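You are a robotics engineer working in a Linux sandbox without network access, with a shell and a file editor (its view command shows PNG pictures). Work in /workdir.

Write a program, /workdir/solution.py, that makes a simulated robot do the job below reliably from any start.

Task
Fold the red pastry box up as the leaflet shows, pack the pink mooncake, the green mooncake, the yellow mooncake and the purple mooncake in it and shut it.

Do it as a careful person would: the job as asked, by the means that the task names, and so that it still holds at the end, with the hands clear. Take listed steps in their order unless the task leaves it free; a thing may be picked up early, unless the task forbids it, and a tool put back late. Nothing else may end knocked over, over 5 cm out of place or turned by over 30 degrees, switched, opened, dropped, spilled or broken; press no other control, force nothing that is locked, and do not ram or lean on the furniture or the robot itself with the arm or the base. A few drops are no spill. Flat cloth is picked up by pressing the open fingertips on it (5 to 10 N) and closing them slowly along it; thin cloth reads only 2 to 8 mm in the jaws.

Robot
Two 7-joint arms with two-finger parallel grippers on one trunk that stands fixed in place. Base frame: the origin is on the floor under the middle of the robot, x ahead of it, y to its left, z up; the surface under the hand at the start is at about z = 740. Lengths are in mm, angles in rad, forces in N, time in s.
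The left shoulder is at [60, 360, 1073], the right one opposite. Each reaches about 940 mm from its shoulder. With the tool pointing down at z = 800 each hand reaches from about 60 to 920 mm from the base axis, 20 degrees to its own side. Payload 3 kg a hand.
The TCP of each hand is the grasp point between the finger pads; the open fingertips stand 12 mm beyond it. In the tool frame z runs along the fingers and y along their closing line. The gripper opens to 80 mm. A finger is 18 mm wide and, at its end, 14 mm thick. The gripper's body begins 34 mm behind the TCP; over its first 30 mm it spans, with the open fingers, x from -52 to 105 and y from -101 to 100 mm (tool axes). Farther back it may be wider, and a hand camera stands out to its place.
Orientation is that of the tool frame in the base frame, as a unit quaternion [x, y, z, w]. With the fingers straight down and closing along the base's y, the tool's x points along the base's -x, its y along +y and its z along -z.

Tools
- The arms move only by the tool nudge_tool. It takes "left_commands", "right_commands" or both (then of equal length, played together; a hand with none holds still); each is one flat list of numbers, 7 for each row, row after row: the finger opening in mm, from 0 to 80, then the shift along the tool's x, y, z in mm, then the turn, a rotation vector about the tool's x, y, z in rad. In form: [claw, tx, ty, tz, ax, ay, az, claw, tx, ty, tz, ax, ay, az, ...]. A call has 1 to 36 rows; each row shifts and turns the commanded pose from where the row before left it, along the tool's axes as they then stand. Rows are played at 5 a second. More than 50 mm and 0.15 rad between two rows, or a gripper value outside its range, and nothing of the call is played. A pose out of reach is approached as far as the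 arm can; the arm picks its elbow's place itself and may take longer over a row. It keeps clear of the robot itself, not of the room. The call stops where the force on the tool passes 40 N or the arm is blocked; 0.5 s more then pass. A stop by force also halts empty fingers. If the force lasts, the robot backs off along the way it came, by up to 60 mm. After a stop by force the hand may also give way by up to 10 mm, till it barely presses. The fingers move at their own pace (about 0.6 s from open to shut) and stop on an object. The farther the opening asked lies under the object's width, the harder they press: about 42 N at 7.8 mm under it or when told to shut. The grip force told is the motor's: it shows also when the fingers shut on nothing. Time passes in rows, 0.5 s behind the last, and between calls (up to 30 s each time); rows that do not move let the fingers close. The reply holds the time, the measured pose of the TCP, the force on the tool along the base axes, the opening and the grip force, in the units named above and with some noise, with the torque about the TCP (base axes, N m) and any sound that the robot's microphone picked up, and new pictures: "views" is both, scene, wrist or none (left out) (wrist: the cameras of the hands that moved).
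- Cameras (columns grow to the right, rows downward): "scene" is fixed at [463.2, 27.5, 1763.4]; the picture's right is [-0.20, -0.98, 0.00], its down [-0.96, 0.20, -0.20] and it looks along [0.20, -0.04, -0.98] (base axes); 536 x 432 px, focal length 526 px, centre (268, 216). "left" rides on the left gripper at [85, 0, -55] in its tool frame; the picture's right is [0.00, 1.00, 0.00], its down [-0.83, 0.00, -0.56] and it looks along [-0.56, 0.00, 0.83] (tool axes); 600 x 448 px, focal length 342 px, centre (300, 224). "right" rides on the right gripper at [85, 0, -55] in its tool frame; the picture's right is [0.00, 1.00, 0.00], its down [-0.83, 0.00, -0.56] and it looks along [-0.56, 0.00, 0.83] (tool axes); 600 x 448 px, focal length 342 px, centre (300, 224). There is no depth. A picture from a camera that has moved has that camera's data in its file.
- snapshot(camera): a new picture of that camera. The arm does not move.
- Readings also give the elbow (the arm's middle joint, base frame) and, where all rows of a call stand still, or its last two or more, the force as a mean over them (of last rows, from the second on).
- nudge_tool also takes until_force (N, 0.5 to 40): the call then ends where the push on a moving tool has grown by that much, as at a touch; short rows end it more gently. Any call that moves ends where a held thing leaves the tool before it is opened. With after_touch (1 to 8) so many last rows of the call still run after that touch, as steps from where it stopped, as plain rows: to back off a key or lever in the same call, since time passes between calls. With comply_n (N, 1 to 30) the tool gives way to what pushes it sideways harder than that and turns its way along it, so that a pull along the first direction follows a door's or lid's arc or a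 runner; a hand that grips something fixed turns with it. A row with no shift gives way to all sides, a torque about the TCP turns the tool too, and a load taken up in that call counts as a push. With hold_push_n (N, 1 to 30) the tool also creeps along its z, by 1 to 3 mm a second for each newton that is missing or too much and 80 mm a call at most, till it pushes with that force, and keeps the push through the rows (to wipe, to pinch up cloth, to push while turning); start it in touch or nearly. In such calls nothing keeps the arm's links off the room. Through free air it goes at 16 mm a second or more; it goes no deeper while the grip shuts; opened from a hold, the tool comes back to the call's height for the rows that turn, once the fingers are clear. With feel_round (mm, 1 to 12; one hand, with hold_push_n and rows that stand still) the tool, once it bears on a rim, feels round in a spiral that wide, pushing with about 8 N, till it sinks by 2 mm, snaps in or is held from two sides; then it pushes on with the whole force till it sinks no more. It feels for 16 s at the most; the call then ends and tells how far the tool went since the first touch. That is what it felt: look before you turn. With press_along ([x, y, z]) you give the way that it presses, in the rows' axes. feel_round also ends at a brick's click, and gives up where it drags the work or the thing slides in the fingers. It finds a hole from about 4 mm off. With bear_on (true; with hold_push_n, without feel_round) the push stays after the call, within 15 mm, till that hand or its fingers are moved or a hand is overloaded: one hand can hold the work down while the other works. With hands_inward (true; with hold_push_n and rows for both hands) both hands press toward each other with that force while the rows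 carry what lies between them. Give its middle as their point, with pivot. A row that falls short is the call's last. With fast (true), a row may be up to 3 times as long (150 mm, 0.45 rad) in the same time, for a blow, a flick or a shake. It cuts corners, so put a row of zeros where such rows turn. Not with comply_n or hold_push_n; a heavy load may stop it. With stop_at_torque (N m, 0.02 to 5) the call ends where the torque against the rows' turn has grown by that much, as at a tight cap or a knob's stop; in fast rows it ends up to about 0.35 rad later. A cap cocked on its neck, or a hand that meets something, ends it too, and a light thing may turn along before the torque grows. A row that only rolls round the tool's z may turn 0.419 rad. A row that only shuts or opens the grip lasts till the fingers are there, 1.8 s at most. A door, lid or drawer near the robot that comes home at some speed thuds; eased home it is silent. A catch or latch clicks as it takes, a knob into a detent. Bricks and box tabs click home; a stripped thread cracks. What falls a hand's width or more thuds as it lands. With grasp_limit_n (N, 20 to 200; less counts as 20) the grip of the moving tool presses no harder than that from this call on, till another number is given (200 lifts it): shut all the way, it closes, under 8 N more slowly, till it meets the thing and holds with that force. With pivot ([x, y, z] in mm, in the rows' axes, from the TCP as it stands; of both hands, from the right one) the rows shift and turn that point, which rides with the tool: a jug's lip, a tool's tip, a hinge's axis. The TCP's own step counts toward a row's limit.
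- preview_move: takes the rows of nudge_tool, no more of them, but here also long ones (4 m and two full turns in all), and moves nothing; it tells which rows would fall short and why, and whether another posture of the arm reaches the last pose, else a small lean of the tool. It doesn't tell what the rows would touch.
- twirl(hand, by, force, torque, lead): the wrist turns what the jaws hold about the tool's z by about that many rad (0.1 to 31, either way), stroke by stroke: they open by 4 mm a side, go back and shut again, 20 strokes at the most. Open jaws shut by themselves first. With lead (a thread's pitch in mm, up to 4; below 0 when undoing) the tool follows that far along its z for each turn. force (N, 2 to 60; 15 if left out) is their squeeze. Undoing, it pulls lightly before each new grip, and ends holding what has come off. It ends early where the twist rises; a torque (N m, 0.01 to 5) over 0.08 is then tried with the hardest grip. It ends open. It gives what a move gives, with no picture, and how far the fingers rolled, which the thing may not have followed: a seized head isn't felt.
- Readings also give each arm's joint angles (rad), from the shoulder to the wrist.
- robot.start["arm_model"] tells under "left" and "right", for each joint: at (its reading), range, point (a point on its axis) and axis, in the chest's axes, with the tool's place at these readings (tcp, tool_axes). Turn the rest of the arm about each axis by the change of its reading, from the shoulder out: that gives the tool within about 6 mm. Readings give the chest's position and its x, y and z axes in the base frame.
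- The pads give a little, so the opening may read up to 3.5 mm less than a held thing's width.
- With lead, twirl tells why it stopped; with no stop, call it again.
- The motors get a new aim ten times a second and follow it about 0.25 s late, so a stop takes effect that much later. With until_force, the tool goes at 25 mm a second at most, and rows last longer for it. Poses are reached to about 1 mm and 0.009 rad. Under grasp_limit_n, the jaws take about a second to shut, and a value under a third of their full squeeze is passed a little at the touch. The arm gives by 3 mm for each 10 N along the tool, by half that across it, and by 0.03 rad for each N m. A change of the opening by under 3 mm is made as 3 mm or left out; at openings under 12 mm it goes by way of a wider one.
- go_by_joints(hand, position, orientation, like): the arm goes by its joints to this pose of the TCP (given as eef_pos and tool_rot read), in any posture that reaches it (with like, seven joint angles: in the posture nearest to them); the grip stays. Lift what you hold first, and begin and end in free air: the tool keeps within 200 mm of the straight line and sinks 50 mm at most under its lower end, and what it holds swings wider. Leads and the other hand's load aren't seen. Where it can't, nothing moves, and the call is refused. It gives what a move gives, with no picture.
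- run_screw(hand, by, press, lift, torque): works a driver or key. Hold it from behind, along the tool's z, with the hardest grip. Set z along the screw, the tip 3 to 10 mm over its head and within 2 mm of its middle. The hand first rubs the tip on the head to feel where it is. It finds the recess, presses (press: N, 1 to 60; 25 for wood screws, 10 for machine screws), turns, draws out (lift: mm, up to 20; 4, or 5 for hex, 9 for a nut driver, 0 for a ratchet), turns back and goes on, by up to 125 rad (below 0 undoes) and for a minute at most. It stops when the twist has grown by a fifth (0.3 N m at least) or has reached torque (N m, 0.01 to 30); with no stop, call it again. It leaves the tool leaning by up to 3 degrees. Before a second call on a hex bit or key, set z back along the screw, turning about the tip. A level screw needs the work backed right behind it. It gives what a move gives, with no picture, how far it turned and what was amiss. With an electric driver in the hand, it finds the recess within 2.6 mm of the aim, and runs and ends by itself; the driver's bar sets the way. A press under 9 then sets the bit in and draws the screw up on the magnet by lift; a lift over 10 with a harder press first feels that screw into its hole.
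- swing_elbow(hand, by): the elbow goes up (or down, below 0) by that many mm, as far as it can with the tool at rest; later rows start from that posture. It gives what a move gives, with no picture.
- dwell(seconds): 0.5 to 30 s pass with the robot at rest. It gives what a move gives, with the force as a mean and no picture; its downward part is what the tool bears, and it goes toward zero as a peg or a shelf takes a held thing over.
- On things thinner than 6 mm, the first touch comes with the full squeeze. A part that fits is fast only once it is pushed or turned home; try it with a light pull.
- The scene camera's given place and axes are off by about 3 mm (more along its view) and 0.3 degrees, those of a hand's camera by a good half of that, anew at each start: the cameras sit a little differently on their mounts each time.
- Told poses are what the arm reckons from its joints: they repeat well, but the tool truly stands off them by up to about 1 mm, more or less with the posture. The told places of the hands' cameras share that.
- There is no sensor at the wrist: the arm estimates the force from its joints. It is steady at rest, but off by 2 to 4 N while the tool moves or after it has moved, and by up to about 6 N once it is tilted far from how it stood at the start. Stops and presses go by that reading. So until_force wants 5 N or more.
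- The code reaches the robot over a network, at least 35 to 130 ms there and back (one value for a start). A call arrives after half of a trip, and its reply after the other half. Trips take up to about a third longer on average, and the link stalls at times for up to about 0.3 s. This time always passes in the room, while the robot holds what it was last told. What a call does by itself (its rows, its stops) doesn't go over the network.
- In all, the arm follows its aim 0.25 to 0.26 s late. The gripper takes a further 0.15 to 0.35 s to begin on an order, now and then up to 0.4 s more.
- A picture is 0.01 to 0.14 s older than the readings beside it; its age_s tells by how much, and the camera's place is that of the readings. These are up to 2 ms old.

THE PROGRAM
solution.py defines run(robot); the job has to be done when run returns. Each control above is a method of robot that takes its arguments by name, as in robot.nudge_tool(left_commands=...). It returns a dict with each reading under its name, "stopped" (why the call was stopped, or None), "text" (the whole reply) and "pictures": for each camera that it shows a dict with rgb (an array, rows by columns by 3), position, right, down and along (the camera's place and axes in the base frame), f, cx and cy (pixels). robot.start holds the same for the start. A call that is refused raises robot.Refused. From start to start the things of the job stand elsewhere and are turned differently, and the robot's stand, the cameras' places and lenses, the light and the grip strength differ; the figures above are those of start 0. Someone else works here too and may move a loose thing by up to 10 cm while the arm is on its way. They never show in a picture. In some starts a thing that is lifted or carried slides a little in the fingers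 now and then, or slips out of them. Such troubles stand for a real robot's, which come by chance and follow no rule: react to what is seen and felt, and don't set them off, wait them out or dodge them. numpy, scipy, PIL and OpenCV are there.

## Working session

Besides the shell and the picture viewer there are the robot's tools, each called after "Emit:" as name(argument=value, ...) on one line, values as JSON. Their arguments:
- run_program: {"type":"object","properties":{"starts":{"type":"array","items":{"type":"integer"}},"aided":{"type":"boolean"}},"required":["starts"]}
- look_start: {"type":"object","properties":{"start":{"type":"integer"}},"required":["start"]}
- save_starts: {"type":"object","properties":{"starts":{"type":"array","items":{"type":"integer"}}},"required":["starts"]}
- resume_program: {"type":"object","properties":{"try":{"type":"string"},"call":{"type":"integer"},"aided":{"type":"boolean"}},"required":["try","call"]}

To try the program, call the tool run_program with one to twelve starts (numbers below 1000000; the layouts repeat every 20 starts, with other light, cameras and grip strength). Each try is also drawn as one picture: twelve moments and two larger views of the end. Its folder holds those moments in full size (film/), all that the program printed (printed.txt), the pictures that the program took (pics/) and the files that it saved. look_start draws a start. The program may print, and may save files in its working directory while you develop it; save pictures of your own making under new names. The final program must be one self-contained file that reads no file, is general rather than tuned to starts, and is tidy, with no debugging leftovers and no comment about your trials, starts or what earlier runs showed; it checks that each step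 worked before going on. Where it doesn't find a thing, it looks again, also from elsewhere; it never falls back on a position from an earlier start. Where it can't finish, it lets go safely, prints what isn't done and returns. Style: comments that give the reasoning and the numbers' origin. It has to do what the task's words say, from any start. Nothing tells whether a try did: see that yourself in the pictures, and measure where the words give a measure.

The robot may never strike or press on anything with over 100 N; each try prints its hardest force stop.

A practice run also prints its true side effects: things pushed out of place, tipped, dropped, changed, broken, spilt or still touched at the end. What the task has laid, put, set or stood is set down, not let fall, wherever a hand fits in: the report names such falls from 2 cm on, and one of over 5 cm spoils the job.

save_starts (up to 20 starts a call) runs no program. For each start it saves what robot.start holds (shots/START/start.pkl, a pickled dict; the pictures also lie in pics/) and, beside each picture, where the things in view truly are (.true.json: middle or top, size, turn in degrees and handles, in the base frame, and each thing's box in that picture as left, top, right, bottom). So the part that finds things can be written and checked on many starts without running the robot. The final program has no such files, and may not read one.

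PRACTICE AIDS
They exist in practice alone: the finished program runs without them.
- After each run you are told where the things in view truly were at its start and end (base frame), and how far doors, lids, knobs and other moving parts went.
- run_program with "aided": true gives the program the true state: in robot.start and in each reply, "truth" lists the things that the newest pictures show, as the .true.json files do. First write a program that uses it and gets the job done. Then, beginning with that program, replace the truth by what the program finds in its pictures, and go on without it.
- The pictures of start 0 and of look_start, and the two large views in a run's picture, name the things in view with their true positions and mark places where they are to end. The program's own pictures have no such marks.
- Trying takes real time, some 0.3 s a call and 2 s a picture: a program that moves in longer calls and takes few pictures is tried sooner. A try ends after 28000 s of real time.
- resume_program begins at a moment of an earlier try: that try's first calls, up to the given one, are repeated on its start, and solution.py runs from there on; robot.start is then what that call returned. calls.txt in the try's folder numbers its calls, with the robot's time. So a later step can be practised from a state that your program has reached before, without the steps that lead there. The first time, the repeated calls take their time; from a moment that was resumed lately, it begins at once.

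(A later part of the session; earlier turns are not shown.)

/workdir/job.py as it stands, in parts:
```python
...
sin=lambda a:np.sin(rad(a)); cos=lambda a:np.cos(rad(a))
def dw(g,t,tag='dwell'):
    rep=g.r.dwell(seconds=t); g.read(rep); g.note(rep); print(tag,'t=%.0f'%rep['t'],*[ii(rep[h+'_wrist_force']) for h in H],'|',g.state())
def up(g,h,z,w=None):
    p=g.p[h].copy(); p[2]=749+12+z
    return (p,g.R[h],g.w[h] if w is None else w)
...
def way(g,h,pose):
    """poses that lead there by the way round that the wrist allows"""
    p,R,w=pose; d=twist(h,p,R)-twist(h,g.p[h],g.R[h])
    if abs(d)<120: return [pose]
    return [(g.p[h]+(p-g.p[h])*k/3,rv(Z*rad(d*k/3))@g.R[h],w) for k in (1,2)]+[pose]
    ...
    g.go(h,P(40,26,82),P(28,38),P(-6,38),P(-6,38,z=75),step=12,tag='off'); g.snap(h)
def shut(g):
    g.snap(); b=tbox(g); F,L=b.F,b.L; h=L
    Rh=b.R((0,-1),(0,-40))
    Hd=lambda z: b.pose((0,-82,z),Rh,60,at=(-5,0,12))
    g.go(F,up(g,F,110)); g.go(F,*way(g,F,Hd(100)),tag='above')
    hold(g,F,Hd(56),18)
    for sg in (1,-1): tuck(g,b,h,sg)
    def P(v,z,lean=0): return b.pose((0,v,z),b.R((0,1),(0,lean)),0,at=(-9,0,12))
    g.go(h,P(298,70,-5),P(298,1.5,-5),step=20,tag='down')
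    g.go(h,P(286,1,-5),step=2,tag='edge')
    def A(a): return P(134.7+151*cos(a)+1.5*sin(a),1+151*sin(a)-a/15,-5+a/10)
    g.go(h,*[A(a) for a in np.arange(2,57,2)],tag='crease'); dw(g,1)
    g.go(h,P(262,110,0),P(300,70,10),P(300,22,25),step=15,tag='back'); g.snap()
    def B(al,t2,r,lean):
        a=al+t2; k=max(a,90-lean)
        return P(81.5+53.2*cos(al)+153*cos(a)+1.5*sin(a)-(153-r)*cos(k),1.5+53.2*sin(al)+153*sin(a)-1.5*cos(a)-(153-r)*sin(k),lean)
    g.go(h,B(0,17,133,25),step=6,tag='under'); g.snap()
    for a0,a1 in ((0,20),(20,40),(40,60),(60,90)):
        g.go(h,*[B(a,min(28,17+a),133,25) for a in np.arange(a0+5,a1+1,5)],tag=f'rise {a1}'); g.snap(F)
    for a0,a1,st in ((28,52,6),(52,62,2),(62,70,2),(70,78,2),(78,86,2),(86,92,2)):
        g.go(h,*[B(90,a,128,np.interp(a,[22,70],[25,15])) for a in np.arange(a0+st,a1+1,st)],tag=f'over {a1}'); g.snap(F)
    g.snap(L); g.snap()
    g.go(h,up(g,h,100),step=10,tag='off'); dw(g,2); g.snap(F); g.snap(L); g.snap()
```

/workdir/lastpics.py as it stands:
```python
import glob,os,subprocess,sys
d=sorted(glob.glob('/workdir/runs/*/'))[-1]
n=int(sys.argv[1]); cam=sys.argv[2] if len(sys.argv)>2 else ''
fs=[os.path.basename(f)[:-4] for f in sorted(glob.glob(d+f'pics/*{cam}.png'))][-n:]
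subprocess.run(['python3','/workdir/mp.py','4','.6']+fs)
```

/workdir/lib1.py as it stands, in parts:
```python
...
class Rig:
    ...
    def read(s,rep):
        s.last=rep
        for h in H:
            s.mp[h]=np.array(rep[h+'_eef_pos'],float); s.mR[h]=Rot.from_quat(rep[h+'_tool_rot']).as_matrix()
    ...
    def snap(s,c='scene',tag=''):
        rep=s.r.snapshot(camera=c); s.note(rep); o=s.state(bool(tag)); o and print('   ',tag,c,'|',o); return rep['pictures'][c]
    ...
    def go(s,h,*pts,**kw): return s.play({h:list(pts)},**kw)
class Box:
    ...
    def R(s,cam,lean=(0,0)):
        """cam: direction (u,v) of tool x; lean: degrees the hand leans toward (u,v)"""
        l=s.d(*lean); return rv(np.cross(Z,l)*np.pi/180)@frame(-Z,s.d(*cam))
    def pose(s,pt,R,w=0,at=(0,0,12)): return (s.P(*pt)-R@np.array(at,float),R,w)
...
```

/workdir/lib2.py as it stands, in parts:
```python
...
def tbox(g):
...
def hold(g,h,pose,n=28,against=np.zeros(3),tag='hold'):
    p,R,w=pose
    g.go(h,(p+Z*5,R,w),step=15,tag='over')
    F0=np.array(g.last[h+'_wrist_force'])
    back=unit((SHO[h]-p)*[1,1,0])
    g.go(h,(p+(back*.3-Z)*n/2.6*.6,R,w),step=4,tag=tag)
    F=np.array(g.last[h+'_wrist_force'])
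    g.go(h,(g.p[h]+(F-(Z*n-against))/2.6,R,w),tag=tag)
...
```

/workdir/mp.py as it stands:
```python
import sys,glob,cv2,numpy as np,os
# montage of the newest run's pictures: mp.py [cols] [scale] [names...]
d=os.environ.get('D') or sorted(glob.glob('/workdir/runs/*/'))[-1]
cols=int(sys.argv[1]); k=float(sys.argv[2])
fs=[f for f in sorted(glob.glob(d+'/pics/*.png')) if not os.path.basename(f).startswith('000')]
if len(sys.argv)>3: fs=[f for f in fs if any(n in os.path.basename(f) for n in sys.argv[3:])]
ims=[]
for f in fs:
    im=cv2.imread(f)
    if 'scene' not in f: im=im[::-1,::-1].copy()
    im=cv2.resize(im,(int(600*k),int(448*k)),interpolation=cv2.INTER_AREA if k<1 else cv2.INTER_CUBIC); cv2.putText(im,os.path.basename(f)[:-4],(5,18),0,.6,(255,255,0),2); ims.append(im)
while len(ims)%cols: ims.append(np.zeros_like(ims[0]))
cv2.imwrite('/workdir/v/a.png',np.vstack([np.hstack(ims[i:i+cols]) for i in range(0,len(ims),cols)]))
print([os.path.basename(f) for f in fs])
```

Emit:
resume_program(try="035_start3", call=179, aided=true)

```text
start 3: the program ran to its end; ended at 370 s after 53 calls; force stops 0; side effects: pastry box front is still touched; pastry box roll is still touched; picture: runs/040_start3/film.png
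truly, at the start (base frame, mm): red pastry box middle [587.0, 116.0, 750.0], turned 180.0 degrees; pink mooncake middle [513.0, 362.0, 760.0], turned 149.0 degrees; red pastry box inside top [587.0, 114.0, 752.0], turned 180.0 degrees; green mooncake middle [546.0, -371.0, 757.0], turned -61.0 degrees; yellow mooncake middle [737.0, 293.0, 760.0], turned -5.0 degrees; purple mooncake middle [748.0, -278.0, 759.0], turned -95.0 degrees; red pastry box lid flap middle [585.0, -194.0, 750.0], turned to 0.0 degrees (shut 90.0, open 0.0); red pastry box right lid wing middle [493.0, -98.0, 750.0], turned to 0.0 degrees (shut 90.0, open 0.0); red pastry box lid middle [585.0, -95.0, 750.0], turned to 0.0 degrees (shut 90.0, open 0.0); red pastry box left lid wing middle [678.0, -99.0, 750.0], turned to 0.0 degrees (shut 90.0, open 0.0); red pastry box right back ear middle [483.0, 9.0, 750.0], turned to 0.0 degrees (shut 90.0, open 0.0); red pastry box back wall middle [586.0, 8.0, 750.0], turned to -0.0 degrees (shut 90.0, open 0.0); red pastry box right front ear middle [484.0, 224.0, 750.0], turned to -0.0 degrees (shut 90.0, open 0.0); maple pastry board middle [586.0, 22.0, 744.0], turned -90.0 degrees; red pastry box inner wall middle [588.0, 283.0, 750.0], turned to 0.0 degrees (shut 90.0, open 0.0); red pastry box wall top middle [588.0, 254.0, 750.0], turned to 0.0 degrees (shut 90.0, open 0.0)
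truly, at the end (base frame, mm): red pastry box middle [548.0, 110.0, 750.0], turned 179.0 degrees; pink mooncake middle [514.0, 361.0, 760.0], turned 149.0 degrees; red pastry box inside top [548.0, 108.0, 752.0], turned 179.0 degrees; green mooncake middle [547.0, -374.0, 757.0], turned -61.0 degrees; yellow mooncake middle [738.0, 293.0, 760.0], turned -5.0 degrees; purple mooncake middle [752.0, -278.0, 758.0], turned -96.0 degrees; red pastry box wall top middle [549.0, 187.0, 803.0], turned to 89.6 degrees (shut 90.0, open 0.0); red pastry box front wall middle [549.0, 191.0, 777.0], turned to 90.5 degrees (shut 90.0, open 0.0); red pastry box inner wall middle [549.0, 184.0, 777.0], turned to 89.6 degrees (shut 90.0, open 0.0); red pastry box right front ear middle [503.0, 188.0, 776.0], turned to 90.0 degrees (shut 90.0, open 0.0); red pastry box left front ear middle [596.0, 187.0, 776.0], turned to 90.0 degrees (shut 90.0, open 0.0); red pastry box right side middle [472.0, 111.0, 777.0], turned to 91.4 degrees (shut 90.0, open 0.0); red pastry box left side middle [624.0, 108.0, 777.0], turned to 91.4 degrees (shut 90.0, open 0.0); red pastry box right back ear middle [500.0, 34.0, 776.0], turned to 94.3 degrees (shut 90.0, open 0.0); red pastry box left back ear middle [594.0, 33.0, 776.0], turned to 94.2 degrees (shut 90.0, open 0.0); maple pastry board middle [587.0, 22.0, 744.0], turned -90.0 degrees
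truly, parts that move: red pastry box lid flap turns from 90 (shut) to 0 (open) degrees: 0 at the start, 0 to 102.6 on the way, 102.5 at the end; red pastry box right lid wing turns from 90 (shut) to 0 (open) degrees: 0 at the start, 0 to 95.4 on the way, 95.3 at the end; red pastry box lid turns from 90 (shut) to 0 (open) degrees: 0 at the start, 0 to 61.3 on the way, 18.6 at the end; red pastry box left lid wing turns from 90 (shut) to 0 (open) degrees: 0 at the start, 0 to 93.5 on the way, 93.5 at the end; red pastry box right back ear turns from 90 (shut) to 0 (open) degrees: 0 at the start, 0 to 162.6 on the way, 94.3 at the end; red pastry box back wall turns from 90 (shut) to 0 (open) degrees: -0 at the start, -0.1 to 13.4 on the way, -0 at the end; red pastry box right front ear turns from 90 (shut) to 0 (open) degrees: -0 at the start, -0 to 90 on the way, 90 at the end; red pastry box inner wall turns from 90 (shut) to 0 (open) degrees: 0 at the start, 0 to 89.6 on the way, 89.6 at the end
```

```bash
cd /workdir; ./lg | sed 's/(l d[^)]*)//'; python3 lastpics.py 8
```

```text
/workdir/runs/040_start3/
     scene | lW=94 rW=95 rBE=80 lBE=81 FL=102 rS=90 lS=91 box=547,109,751,179,t0
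above t=306 l e1,-1,1 F0,-1,-2 w59.7,0.2 | 
over t=308 l e1,0,1 F0,-1,-1 w59.7,0.0 | 
hold t=309 l e0,0,3 F-1,0,10 w59.7,0.0 | 
hold t=310 l e1,1,6 F-2,1,18 w59.7,0.0 | 
straddle t=312 r e-1,0,-2 F2,1,1 w47.0,0.1  | 
tuck t=315 r e-1,0,-2 F0,-1,2 w18.4,0.1  | lBE=162
dwell t=319 -1,2,15 1,-1,2 | 
     right | IW=90 lFE=90
off t=321 r e-1,0,-1 F1,1,1 w47.2,0.1  | lBE=94
straddle t=323 r e-1,0,-2 F0,-1,2 w47.2,0.0  | 
tuck t=327 r e-1,1,-1 F3,0,5 w18.6,0.6  | rBE=163
dwell t=330 0,1,12 2,0,5 | 
     right | rFE=90
off t=333 r e-1,0,-1 F0,0,2 w47.5,0.0  | rBE=94
down t=337 r e0,1,0 F2,0,1  | 
edge t=339 r e0,-2,0 F1,-8,2  | 
crease t=345 r e0,-1,3 F-1,-7,10  | LID=55
dwell t=346 0,3,12 0,-7,10 | 
back t=349 r e0,1,0 F2,-2,1  | LID=19
     scene | WT=90
under t=351 r e0,1,0 F2,-2,1  | 
rise 20 t=352 r e0,1,0 F3,-2,0  | LID=42 BW=8
     left | FW=90
rise 40 t=354 r e0,1,0 F2,-3,-1  | LID=61 BW=13
rise 60 t=355 r e0,2,-1 F1,-2,0  | LID=19
rise 90 t=357 r e0,1,-1 F2,-3,1  | BW=-0
over 52 t=358 r e-1,1,-2 F1,-3,1  | 
over 62 t=360 r e-1,2,-1 F1,2,2  | 
over 70 t=361 r e-1,1,-1 F3,-1,2  | 
over 78 t=363 r e-1,1,-2 F2,0,1  | 
over 86 t=364 r e-1,1,-1 F2,1,0  | 
over 92 t=365 r e-1,1,-2 F0,0,1  | 
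off t=367 r e-1,1,-2 F0,0,-2  | 
dwell t=370 0,2,12 -1,0,1 | 
['269_left.png', '271_left.png', '273_left.png', '274_right.png', '275_scene.png', '278_left.png', '279_right.png', '280_scene.png']
```

```bash
cd /workdir; grep -E "^(19[0-9]) " runs/040_start3/calls.txt | tr '\n' ';'; python3 - <<'E'
s=open('job.py').read()
a=s.index('def shut')
s=s[:a]+'''def fronthold(g,b,n=18):
    Rh=b.R((0,-1),(0,-40)); F=b.F
    Hd=lambda z: b.pose((0,-82,z),Rh,60,at=(-5,0,12))
    g.go(F,up(g,F,110)); g.go(F,*way(g,F,Hd(100)),tag='above')
    hold(g,F,Hd(56),n)
def backwall(g,b,top=52):
    h=b.L
    def W(a,w,dz=0):
        r=123+min(a/10,1); d=27
        return b.pose((-70,81.5+r*cos(a)-d*sin(a),1.5+r*sin(a)+d*cos(a)+dz),b.R((0,1),(0,-.6*a)),w,at=(0,0,3))
    g.go(h,*way(g,h,W(0,24,55)),W(0,24),step=25,tag='wing')
    g.go(h,W(0,0),tag='pinch')
    for a0 in (0,top/2): g.go(h,*[W(a,0) for a in np.linspace(a0,a0+top/2,8)[1:]],tag='lift')
    dw(g,1)
    g.go(h,*[W(a,0) for a in np.linspace(top,26,6)[1:]],tag='lower')
    g.go(h,W(26,20),tag='open'); g.go(h,W(26,20,60),tag='off'); g.snap()
def shut(g,b):
    F,L=b.F,b.L; h=L
    def P(v,z,lean=0): return b.pose((0,v,z),b.R((0,1),(0,lean)),0,at=(-9,0,12))
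    def B(al,t2,r,lean):
        a=al+t2; k=max(a,90-lean)
        return P(81.5+53.2*cos(al)+153*cos(a)+1.5*sin(a)-(153-r)*cos(k),1.5+53.2*sin(al)+153*sin(a)-1.5*cos(a)-(153-r)*sin(k),lean)
    g.go(h,P(310,150,10),P(310,42,38),step=30,tag='behind')
    g.go(h,B(15,0,128,38),step=8,tag='under'); g.snap()
    for a0,a1 in ((15,40),(40,65),(65,90)):
        g.go(h,*[B(a,min(10,a-15),128,38) for a in np.arange(a0+5,a1+1,5)],tag=f'rise {a1}'); g.snap(F)
    for a0,a1,st in ((10,52,6),(52,62,2),(62,70,2),(70,78,2),(78,86,2),(86,92,2)):
        g.go(h,*[B(90,a,128,np.interp(a,[22,70],[38,15])) for a in np.arange(a0+st,a1+1,st)],tag=f'over {a1}'); g.snap(F)
    g.snap(L); g.snap()
    g.go(h,up(g,h,100),step=10,tag='off'); dw(g,2); g.snap(F); g.snap(L); g.snap()
'''
open('job.py','w').write(s)
E
cat > solution.py <<'E'
import sys
sys.path.insert(0,'/workdir')
from job import *
def run(robot):
    g=Rig(robot); g.snap(); b=tbox(g); backwall(g,b); shut(g,b)
E
```

```text
190 321.4 s nudge_tool;191 321.5 s snapshot;192 323.4 s nudge_tool;193 326.8 s nudge_tool;194 330.3 s dwell;195 330.4 s snapshot;196 332.9 s nudge_tool;197 333.0 s snapshot;198 336.7 s nudge_tool;199 338.7 s nudge_tool;
```

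Emit:
resume_program(try="040_start3", call=197, aided=true)

```text
start 3: the program ran to its end; ended at 361 s after 28 calls; force stops 1, the hardest at 48 N; side effects: pastry box back is still touched; pastry box flap is still touched; pastry box right dust is still touched; pastry box right side is still touched; pastry box left side is still touched; picture: runs/041_start3/film.png
truly, at the start (base frame, mm): red pastry box middle [587.0, 116.0, 750.0], turned 180.0 degrees; pink mooncake middle [513.0, 362.0, 760.0], turned 149.0 degrees; red pastry box inside top [587.0, 114.0, 752.0], turned 180.0 degrees; green mooncake middle [546.0, -371.0, 757.0], turned -61.0 degrees; yellow mooncake middle [737.0, 293.0, 760.0], turned -5.0 degrees; purple mooncake middle [748.0, -278.0, 759.0], turned -95.0 degrees; red pastry box lid flap middle [585.0, -194.0, 750.0], turned to 0.0 degrees (shut 90.0, open 0.0); red pastry box right lid wing middle [493.0, -98.0, 750.0], turned to 0.0 degrees (shut 90.0, open 0.0); red pastry box lid middle [585.0, -95.0, 750.0], turned to 0.0 degrees (shut 90.0, open 0.0); red pastry box left lid wing middle [678.0, -99.0, 750.0], turned to 0.0 degrees (shut 90.0, open 0.0); red pastry box right back ear middle [483.0, 9.0, 750.0], turned to 0.0 degrees (shut 90.0, open 0.0); red pastry box back wall middle [586.0, 8.0, 750.0], turned to -0.0 degrees (shut 90.0, open 0.0); red pastry box right front ear middle [484.0, 224.0, 750.0], turned to -0.0 degrees (shut 90.0, open 0.0); maple pastry board middle [586.0, 22.0, 744.0], turned -90.0 degrees; red pastry box inner wall middle [588.0, 283.0, 750.0], turned to 0.0 degrees (shut 90.0, open 0.0); red pastry box wall top middle [588.0, 254.0, 750.0], turned to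 0.0 degrees (shut 90.0, open 0.0)
truly, at the end (base frame, mm): red pastry box middle [556.0, 168.0, 826.0], turned 180.0 degrees; red pastry box inside top [556.0, 169.0, 828.0], turned 180.0 degrees; green mooncake middle [547.0, -373.0, 757.0], turned -61.0 degrees; yellow mooncake middle [738.0, 293.0, 760.0], turned -5.0 degrees; purple mooncake middle [752.0, -278.0, 758.0], turned -96.0 degrees; red pastry box inner wall middle [557.0, 221.0, 766.0], turned to 89.7 degrees (shut 90.0, open 0.0); red pastry box front wall middle [557.0, 223.0, 760.0], turned to 89.5 degrees (shut 90.0, open 0.0); red pastry box wall top middle [557.0, 246.0, 772.0], turned to 89.6 degrees (shut 90.0, open 0.0); red pastry box right side middle [481.0, 193.0, 836.0], turned to 91.4 degrees (shut 90.0, open 0.0); red pastry box left side middle [632.0, 193.0, 836.0], turned to 91.4 degrees (shut 90.0, open 0.0); red pastry box lid middle [556.0, 182.0, 1010.0], turned to -51.2 degrees (shut 90.0, open 0.0); maple pastry board middle [587.0, 22.0, 744.0], turned -90.0 degrees; red pastry box lid flap middle [556.0, 206.0, 1090.0], turned to 78.5 degrees (shut 90.0, open 0.0); pastry box leaflet middle [934.0, -58.0, 873.0], turned -80.0 degrees
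truly, parts that move: red pastry box lid flap turns from 90 (shut) to 0 (open) degrees: 0 at the start, 0 to 102.2 on the way, 78.5 at the end; red pastry box right lid wing turns from 90 (shut) to 0 (open) degrees: 0 at the start, 0 to 95.4 on the way, 89.8 at the end; red pastry box lid turns from 90 (shut) to 0 (open) degrees: 0 at the start, -58.3 to 12.4 on the way, -51.2 at the end; red pastry box left lid wing turns from 90 (shut) to 0 (open) degrees: 0 at the start, 0 to 93.5 on the way, 93.4 at the end; red pastry box right back ear turns from 90 (shut) to 0 (open) degrees: 0 at the start, 0 to 162.6 on the way, 94 at the end; red pastry box back wall turns from 90 (shut) to 0 (open) degrees: -0 at the start, -0.1 to 79.3 on the way, 74.6 at the end; red pastry box right front ear turns from 90 (shut) to 0 (open) degrees: -0 at the start, -0 to 90 on the way, 89.6 at the end; red pastry box inner wall turns from 90 (shut) to 0 (open) degrees: 0 at the start, 0 to 89.7 on the way, 89.7 at the end
```

```bash
cd /workdir; ./lg | sed 's/(l d[^)]*)//'; python3 lastpics.py 12
```

```text
/workdir/runs/041_start3/
     scene | IW=90 WT=90 rW=95 rFE=90 rBE=94 lBE=94 rS=91 lS=91 box=548,109,750,179,t0
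wing t=335 r e1,0,0 F1,0,1 w24.6,0.1 | lW=94 FL=102
pinch t=336 r e0,0,1 F0,-1,2 | rW=90
lift t=338 r e0,-2,0 F-1,-5,-2 | LID=3 BW=19 box=549,109,753,179,t2
lift t=340 r e0,-1,0 F-1,-3,-1 | LID=-1 BW=50
dwell t=342 0,2,11 -1,-3,-1 | 
lower t=343 r e1,0,1 F0,1,4 | LID=12 BW=20 box=552,101,750,179,t0
open t=344 r e1,1,1 F1,0,2 w20.0,0.1 | LID=-1 BW=15
off t=346 r e0,0,1 F2,-1,0 w20.0,0.0 | 
behind t=348 r e2,0,1 F1,0,0 | 
under t=350 r e1,1,1 F1,-2,0 | BW=17 box=551,105,751,179,t0
rise 40 t=352 r e1,0,1 F1,-3,0 | LID=7 BW=41 box=551,104,753,179,t2
     left | FW=90
rise 65 t=353 r e0,1,2 F2,-3,0 | BW=54 box=552,96,769,179,t13
     left | LID=8
rise 90 t=355 r e0,0,2 F1,-2,1 | LID=3 BW=34 box=553,110,812,179,t50
over 52 t=357 r e0,0,2 F2,-2,1 | LID=-1 box=552,161,826,179,t69
over 62 t=358 r e2,-1,5 F1,-5,6 | LID=-33 BW=60 box=554,163,825,179,t67
over 70 t=360 r e2,-2,9 r0.02 F-1,-7,17 | LID=-58 BW=79 box=554,165,826,179,t68
over 78 t=361 r e5,-4,29 r0.04 F2,-4,5 STOP stopped in row 4 (right hand): the force on the tool passed its limit at 48 N (the readings are from after the | LID=-52 BW=74 box=556,169,826,180,t69
     right | FL=79
['245_right.png', '246_scene.png', '255_scene.png', '258_scene.png', '260_left.png', '262_left.png', '264_left.png', '266_left.png', '268_left.png', '270_left.png', '272_scene.png', '273_right.png']
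```

View /workdir/v/a.png

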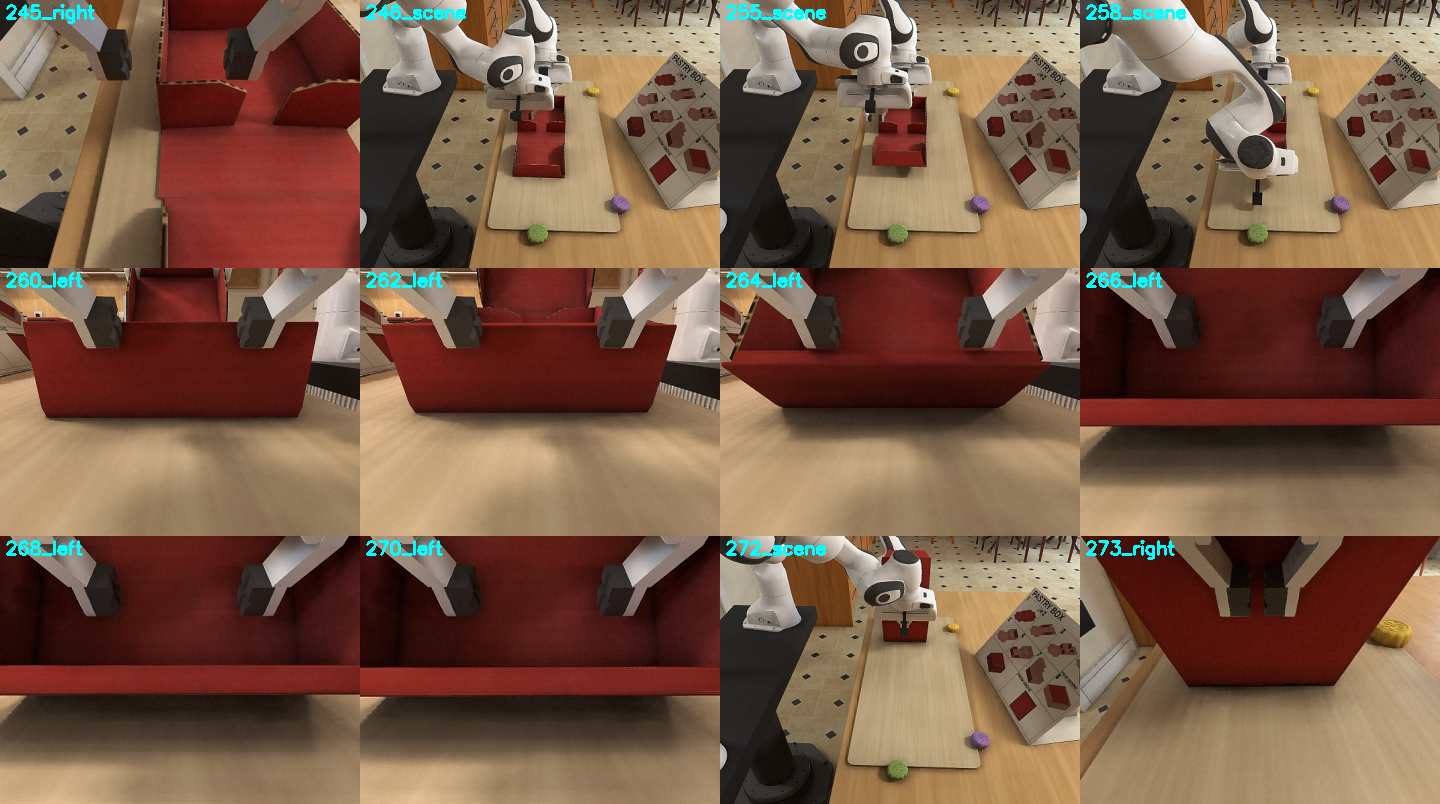

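```bash
cd /workdir && ls && cat lib1.py && cat lib2.py
```

```text
__pycache__
job.py
lastpics.py
lay.py
lg
lib0.py
lib1.py
lib2.py
mont.py
mp.py
pics
runs
shots
solution.py
start0
tr.py
v
vis0.py
import numpy as np, cv2, time, pickle, os
from scipy.spatial.transform import Rotation as Rot
np.set_printoptions(precision=1,suppress=True,linewidth=200)
rad=np.radians
def print(*a):
    with open('log.txt','a') as f: f.write(' '.join(str(x) for x in a)+'\n')
H=('left','right'); Z=np.array([0,0,1.])
def unit(v):
    v=np.asarray(v,float); return v/np.linalg.norm(v)
def frame(z,x):
    z=unit(z); x=np.asarray(x,float); x=unit(x-z*(x@z)); return np.column_stack([x,np.cross(z,x),z])
def rv(v): return Rot.from_rotvec(np.asarray(v,float)).as_matrix()
def rlog(R): return Rot.from_matrix(R).as_rotvec()
SH={'inner wall':'IW','wall top':'WT','front wall':'FW','left lid wing':'lW','right lid wing':'rW','right front ear':'rFE','left front ear':'lFE','right back ear':'rBE','left back ear':'lBE','lid flap':'FL','lid':'LID','back wall':'BW','right side':'rS','left side':'lS'}
def ii(x): return ','.join('%.0f'%(round(a)+0) for a in x)
class Rig:
    def __init__(s,robot):
        s.r=robot; s.p={};s.R={};s.mp={};s.mR={}; s.read(robot.start); s.sync(robot.start); s.T={}; s.note(robot.start)
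        s.w={h:round(robot.start[h+'_width']) for h in H}
    def sync(s,rep,hands=H):
        if not hasattr(s,'p'): s.p={};s.R={}
        s.last=rep
        for h in hands:
            s.p[h]=np.array(rep[h+'_eef_pos'],float); s.R[h]=Rot.from_quat(rep[h+'_tool_rot']).as_matrix()
    def read(s,rep):
        s.last=rep
        for h in H:
            s.mp[h]=np.array(rep[h+'_eef_pos'],float); s.mR[h]=Rot.from_quat(rep[h+'_tool_rot']).as_matrix()
    def press(s,h,n,rows=4,**kw):
        rep=s.r.nudge_tool(**{h+'_commands':[s.w[h],0,0,0,0,0,0]*rows},hold_push_n=n,bear_on=True,press_along=list(s.R[h].T@-Z),**kw)
        s.read(rep); s.note(rep); print('press',s.mp[h]-s.p[h],rep[h+'_wrist_force'],rep['stopped'],'|',s.state()); s.sync(rep,[h])
    def note(s,rep):
        s.now={}
        for t in rep.get('truth') or []:
            n=t['name'].replace('red pastry box','').strip(); n=SH.get(n,n or 'box'); s.T[n]=t; s.now[n]=t
    def state(s,full=False):
        b=s.now.get('box'); o=[]; old=s.__dict__.setdefault('old',{})
        for k in SH.values():
            if k in s.now and (abs(s.now[k]['now']-old.get(k,0))>1.4 or full and abs(s.now[k]['now'])>1): old[k]=s.now[k]['now']; o.append(f"{k}={old[k]:.0f}")
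        if b:
            q=np.array([*b['centre'],b['yaw'],b['tilt']])
            if full or abs(q-old.get('box',0)).max()>1: old['box']=q; o.append('box=%.0f,%.0f,%.0f,%.0f,t%.0f'%tuple(q))
        return ' '.join(o)
    def snap(s,c='scene',tag=''):
        rep=s.r.snapshot(camera=c); s.note(rep); o=s.state(bool(tag)); o and print('   ',tag,c,'|',o); return rep['pictures'][c]
    def play(s,paths,step=40,turn=.13,tag='',**kw):
        """paths: hand -> list of (p,R,w); equal lengths"""
        rows={h:[] for h in paths}; p=dict(s.p); R=dict(s.R)
        for k in range(len(next(iter(paths.values())))):
            n=1
            for h in paths:
                q,Q,w=paths[h][k]
                n=max(n,int(np.ceil(np.linalg.norm(q-p[h])/step-1e-6)),int(np.ceil(np.linalg.norm(rlog(R[h].T@Q))/turn)))
            for h in paths:
                q,Q,w=paths[h][k]; d=rlog(R[h].T@Q)/n; dp=(q-p[h])/n
                for i in range(n):
                    rows[h].append([w,*(R[h].T@dp),*d]); R[h]=R[h]@rv(d)
                p[h]=np.array(q,float); s.w[h]=w
        N=len(rows[h])
        for i in range(0,N,36):
            rep=s.r.nudge_tool(**{h+'_commands':[float(x) for r in rows[h][i:i+36] for x in r] for h in rows},**kw)
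            s.read(rep); s.note(rep)
            if rep['stopped']: break
        short=[k for k in rep if 'short' in k or 'note' in k]
        if short: print('SHORT',{k:rep[k] for k in short})
        if rep['stopped']: s.sync(rep)
        elif short or 'hold_push_n' in kw: s.sync(rep,list(paths))
        else: s.p.update({h:p[h] for h in paths}); s.R.update({h:R[h] for h in paths})
        o=f"{tag} t={rep['t']:.0f}"
        for h in paths:
            e=np.linalg.norm(rlog(s.mR[h].T@R[h]))
            o+=f" {h[0]} e{ii(s.mp[h]-p[h])}"+(f" r{e:.2f}" if e>.02 else '')+f" F{ii(rep[h+'_wrist_force'])}"+(f" M{np.round(rep[h+'_moment'],2).tolist()}" if getattr(s,'M',0) else '')
            if 0<paths[h][-1][2]<80: o+=f" w{rep[h+'_width']},{rep[h+'_grasp_force']}"
        for h in H:
            if h not in paths and getattr(s,'other',0) and np.linalg.norm(rep[h+'_wrist_force'])>5: o+=f" ({h[0]} d{s.mp[h]-s.p[h]} F{np.array(rep[h+'_wrist_force'])})"
        if rep['stopped']: o+=' STOP '+str(rep['stopped'])[:110]
        for k in rep:
            if 'sound' in k or 'heard' in k: o+=f' {k}={rep[k]}'
        if tag or rep['stopped']: print(o,'|',s.state())
        if rep['stopped'] and 'until_force' not in kw and not getattr(s,'goon',0): s.snap('scene'); [s.snap(h) for h in paths]; raise SystemExit
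        return rep
    def go(s,h,*pts,**kw): return s.play({h:list(pts)},**kw)
class Box:
    def __init__(s,c,yaw):
        s.o=np.array([c[0],c[1],749.]); a=rad(yaw)
        s.v=np.array([-np.sin(a),np.cos(a),0]); s.u=np.array([np.cos(a),np.sin(a),0])
        if s.u[0]<0: s.u=-s.u
        s.L='left' if s.v[1]>0 else 'right'; s.F='right' if s.L=='left' else 'left'
    def d(s,u,v,z=0): return u*s.u+v*s.v+z*Z
    def P(s,u,v,z=0): return s.o+s.d(u,v,z)
    def R(s,cam,lean=(0,0)):
        """cam: direction (u,v) of tool x; lean: degrees the hand leans toward (u,v)"""
        l=s.d(*lean); return rv(np.cross(Z,l)*np.pi/180)@frame(-Z,s.d(*cam))
    def pose(s,pt,R,w=0,at=(0,0,12)): return (s.P(*pt)-R@np.array(at,float),R,w)
def s1pose(b,h0,inw,cam,sp,beta,w,sink,zc=3,sq=0):
    """inner finger's outer corner at sp inside the hinge point h0"""
    inw=np.array(inw,float)
    R=b.R(cam,inw*beta); sg=np.sign(R[:,1]@b.d(*inw))
    q=np.array(h0)+inw*sp
    return b.pose((q[0],q[1],zc-sink),R,w-sq,at=(0,sg*(w/2+13.5),12))
from lib1 import *
from lib1 import print
SHO={'left':np.array([60,360,0.]),'right':np.array([60,-360,0.])}
def tbox(g):
    t=g.T['box']; a=rad(t['yaw']); c=np.array(t['centre'][:2],float)
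    A=[(0,0)];B=[c]
    for k,q in (('FW',(0,-81.5)),('BW',(0,81.5)),('rS',(76.5,0)),('lS',(-76.5,0))):
        if k in g.now: A.append(q); B.append(g.now[k]['pivot'][:2])
    A=np.array(A)@[1,1j];B=np.array(B)@[1,1j]
    r=((B-B.mean())*np.conj(A-A.mean())).sum()+8000*np.exp(1j*a); r/=abs(r)
    o=B.mean()-r*A.mean()
    return Box([o.real,o.imag],np.degrees(np.angle(r)))
def wall(g,b,side):
    # truth's name of the side wall at u*side>0
    a=rad(g.T['box']['yaw']); return 'r' if side*np.cos(a)>0 else 'l'
def hold(g,h,pose,n=28,against=np.zeros(3),tag='hold'):
    p,R,w=pose
    g.go(h,(p+Z*5,R,w),step=15,tag='over')
    F0=np.array(g.last[h+'_wrist_force'])
    back=unit((SHO[h]-p)*[1,1,0])
    g.go(h,(p+(back*.3-Z)*n/2.6*.6,R,w),step=4,tag=tag)
    F=np.array(g.last[h+'_wrist_force'])
    g.go(h,(g.p[h]+(F-(Z*n-against))/2.6,R,w),tag=tag)
def release(g,h,up=60):
    g.go(h,(g.mp[h]+Z*2,g.R[h],g.w[h]),(g.mp[h]+Z*up,g.R[h],g.w[h]),step=15,tag='release')
    if np.linalg.norm(g.mp[h]-g.p[h])>2: g.sync(g.last,[h])
def pusher(b,h0,inw,cam,w=0):
    """poses by the lower edge of the finger's outer face, s inside the hinge and z over the board"""
    inw=np.array(inw,float)
    def P(s,z,lean=0,w=w):
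        R=b.R(cam,-inw*lean); q=np.array(h0)+inw*s
        return b.pose((q[0],q[1],z),R,w,at=(0,(w/2+13.5)*np.sign(R[:,1]@b.d(*inw)),12))
    return P
def prise(g,h,P,L,top=60,pre=7):
    g.go(h,P(-L-6,8),step=20,tag='over')
    g.go(h,P(-L-6,-.3),P(-L+pre,-.3),step=2.5,tag='edge')
    for a0 in range(0,top,30):
        g.go(h,*[P(-L*np.cos(rad(x))+pre*(1-x/140),L*np.sin(rad(x))) for x in np.arange(a0+3,min(a0+30,top)+1,3)],tag=f'a{a0+30}')
def arc(L,a,dz=12):
    # fingertip for flap angle a
    a=rad(a)
    if a<=np.pi/2: return -L*np.cos(a)-1.5*np.sin(a)-dz*.32+2*np.cos(a), 1.5+L*np.sin(a)-dz
    r=L-dz
    return -r*np.cos(a)-1.5*np.sin(a)-dz*.32*max(0,1-(a-np.pi/2)/.32), 1.5+r*np.sin(a)-1.5*np.cos(a)
```

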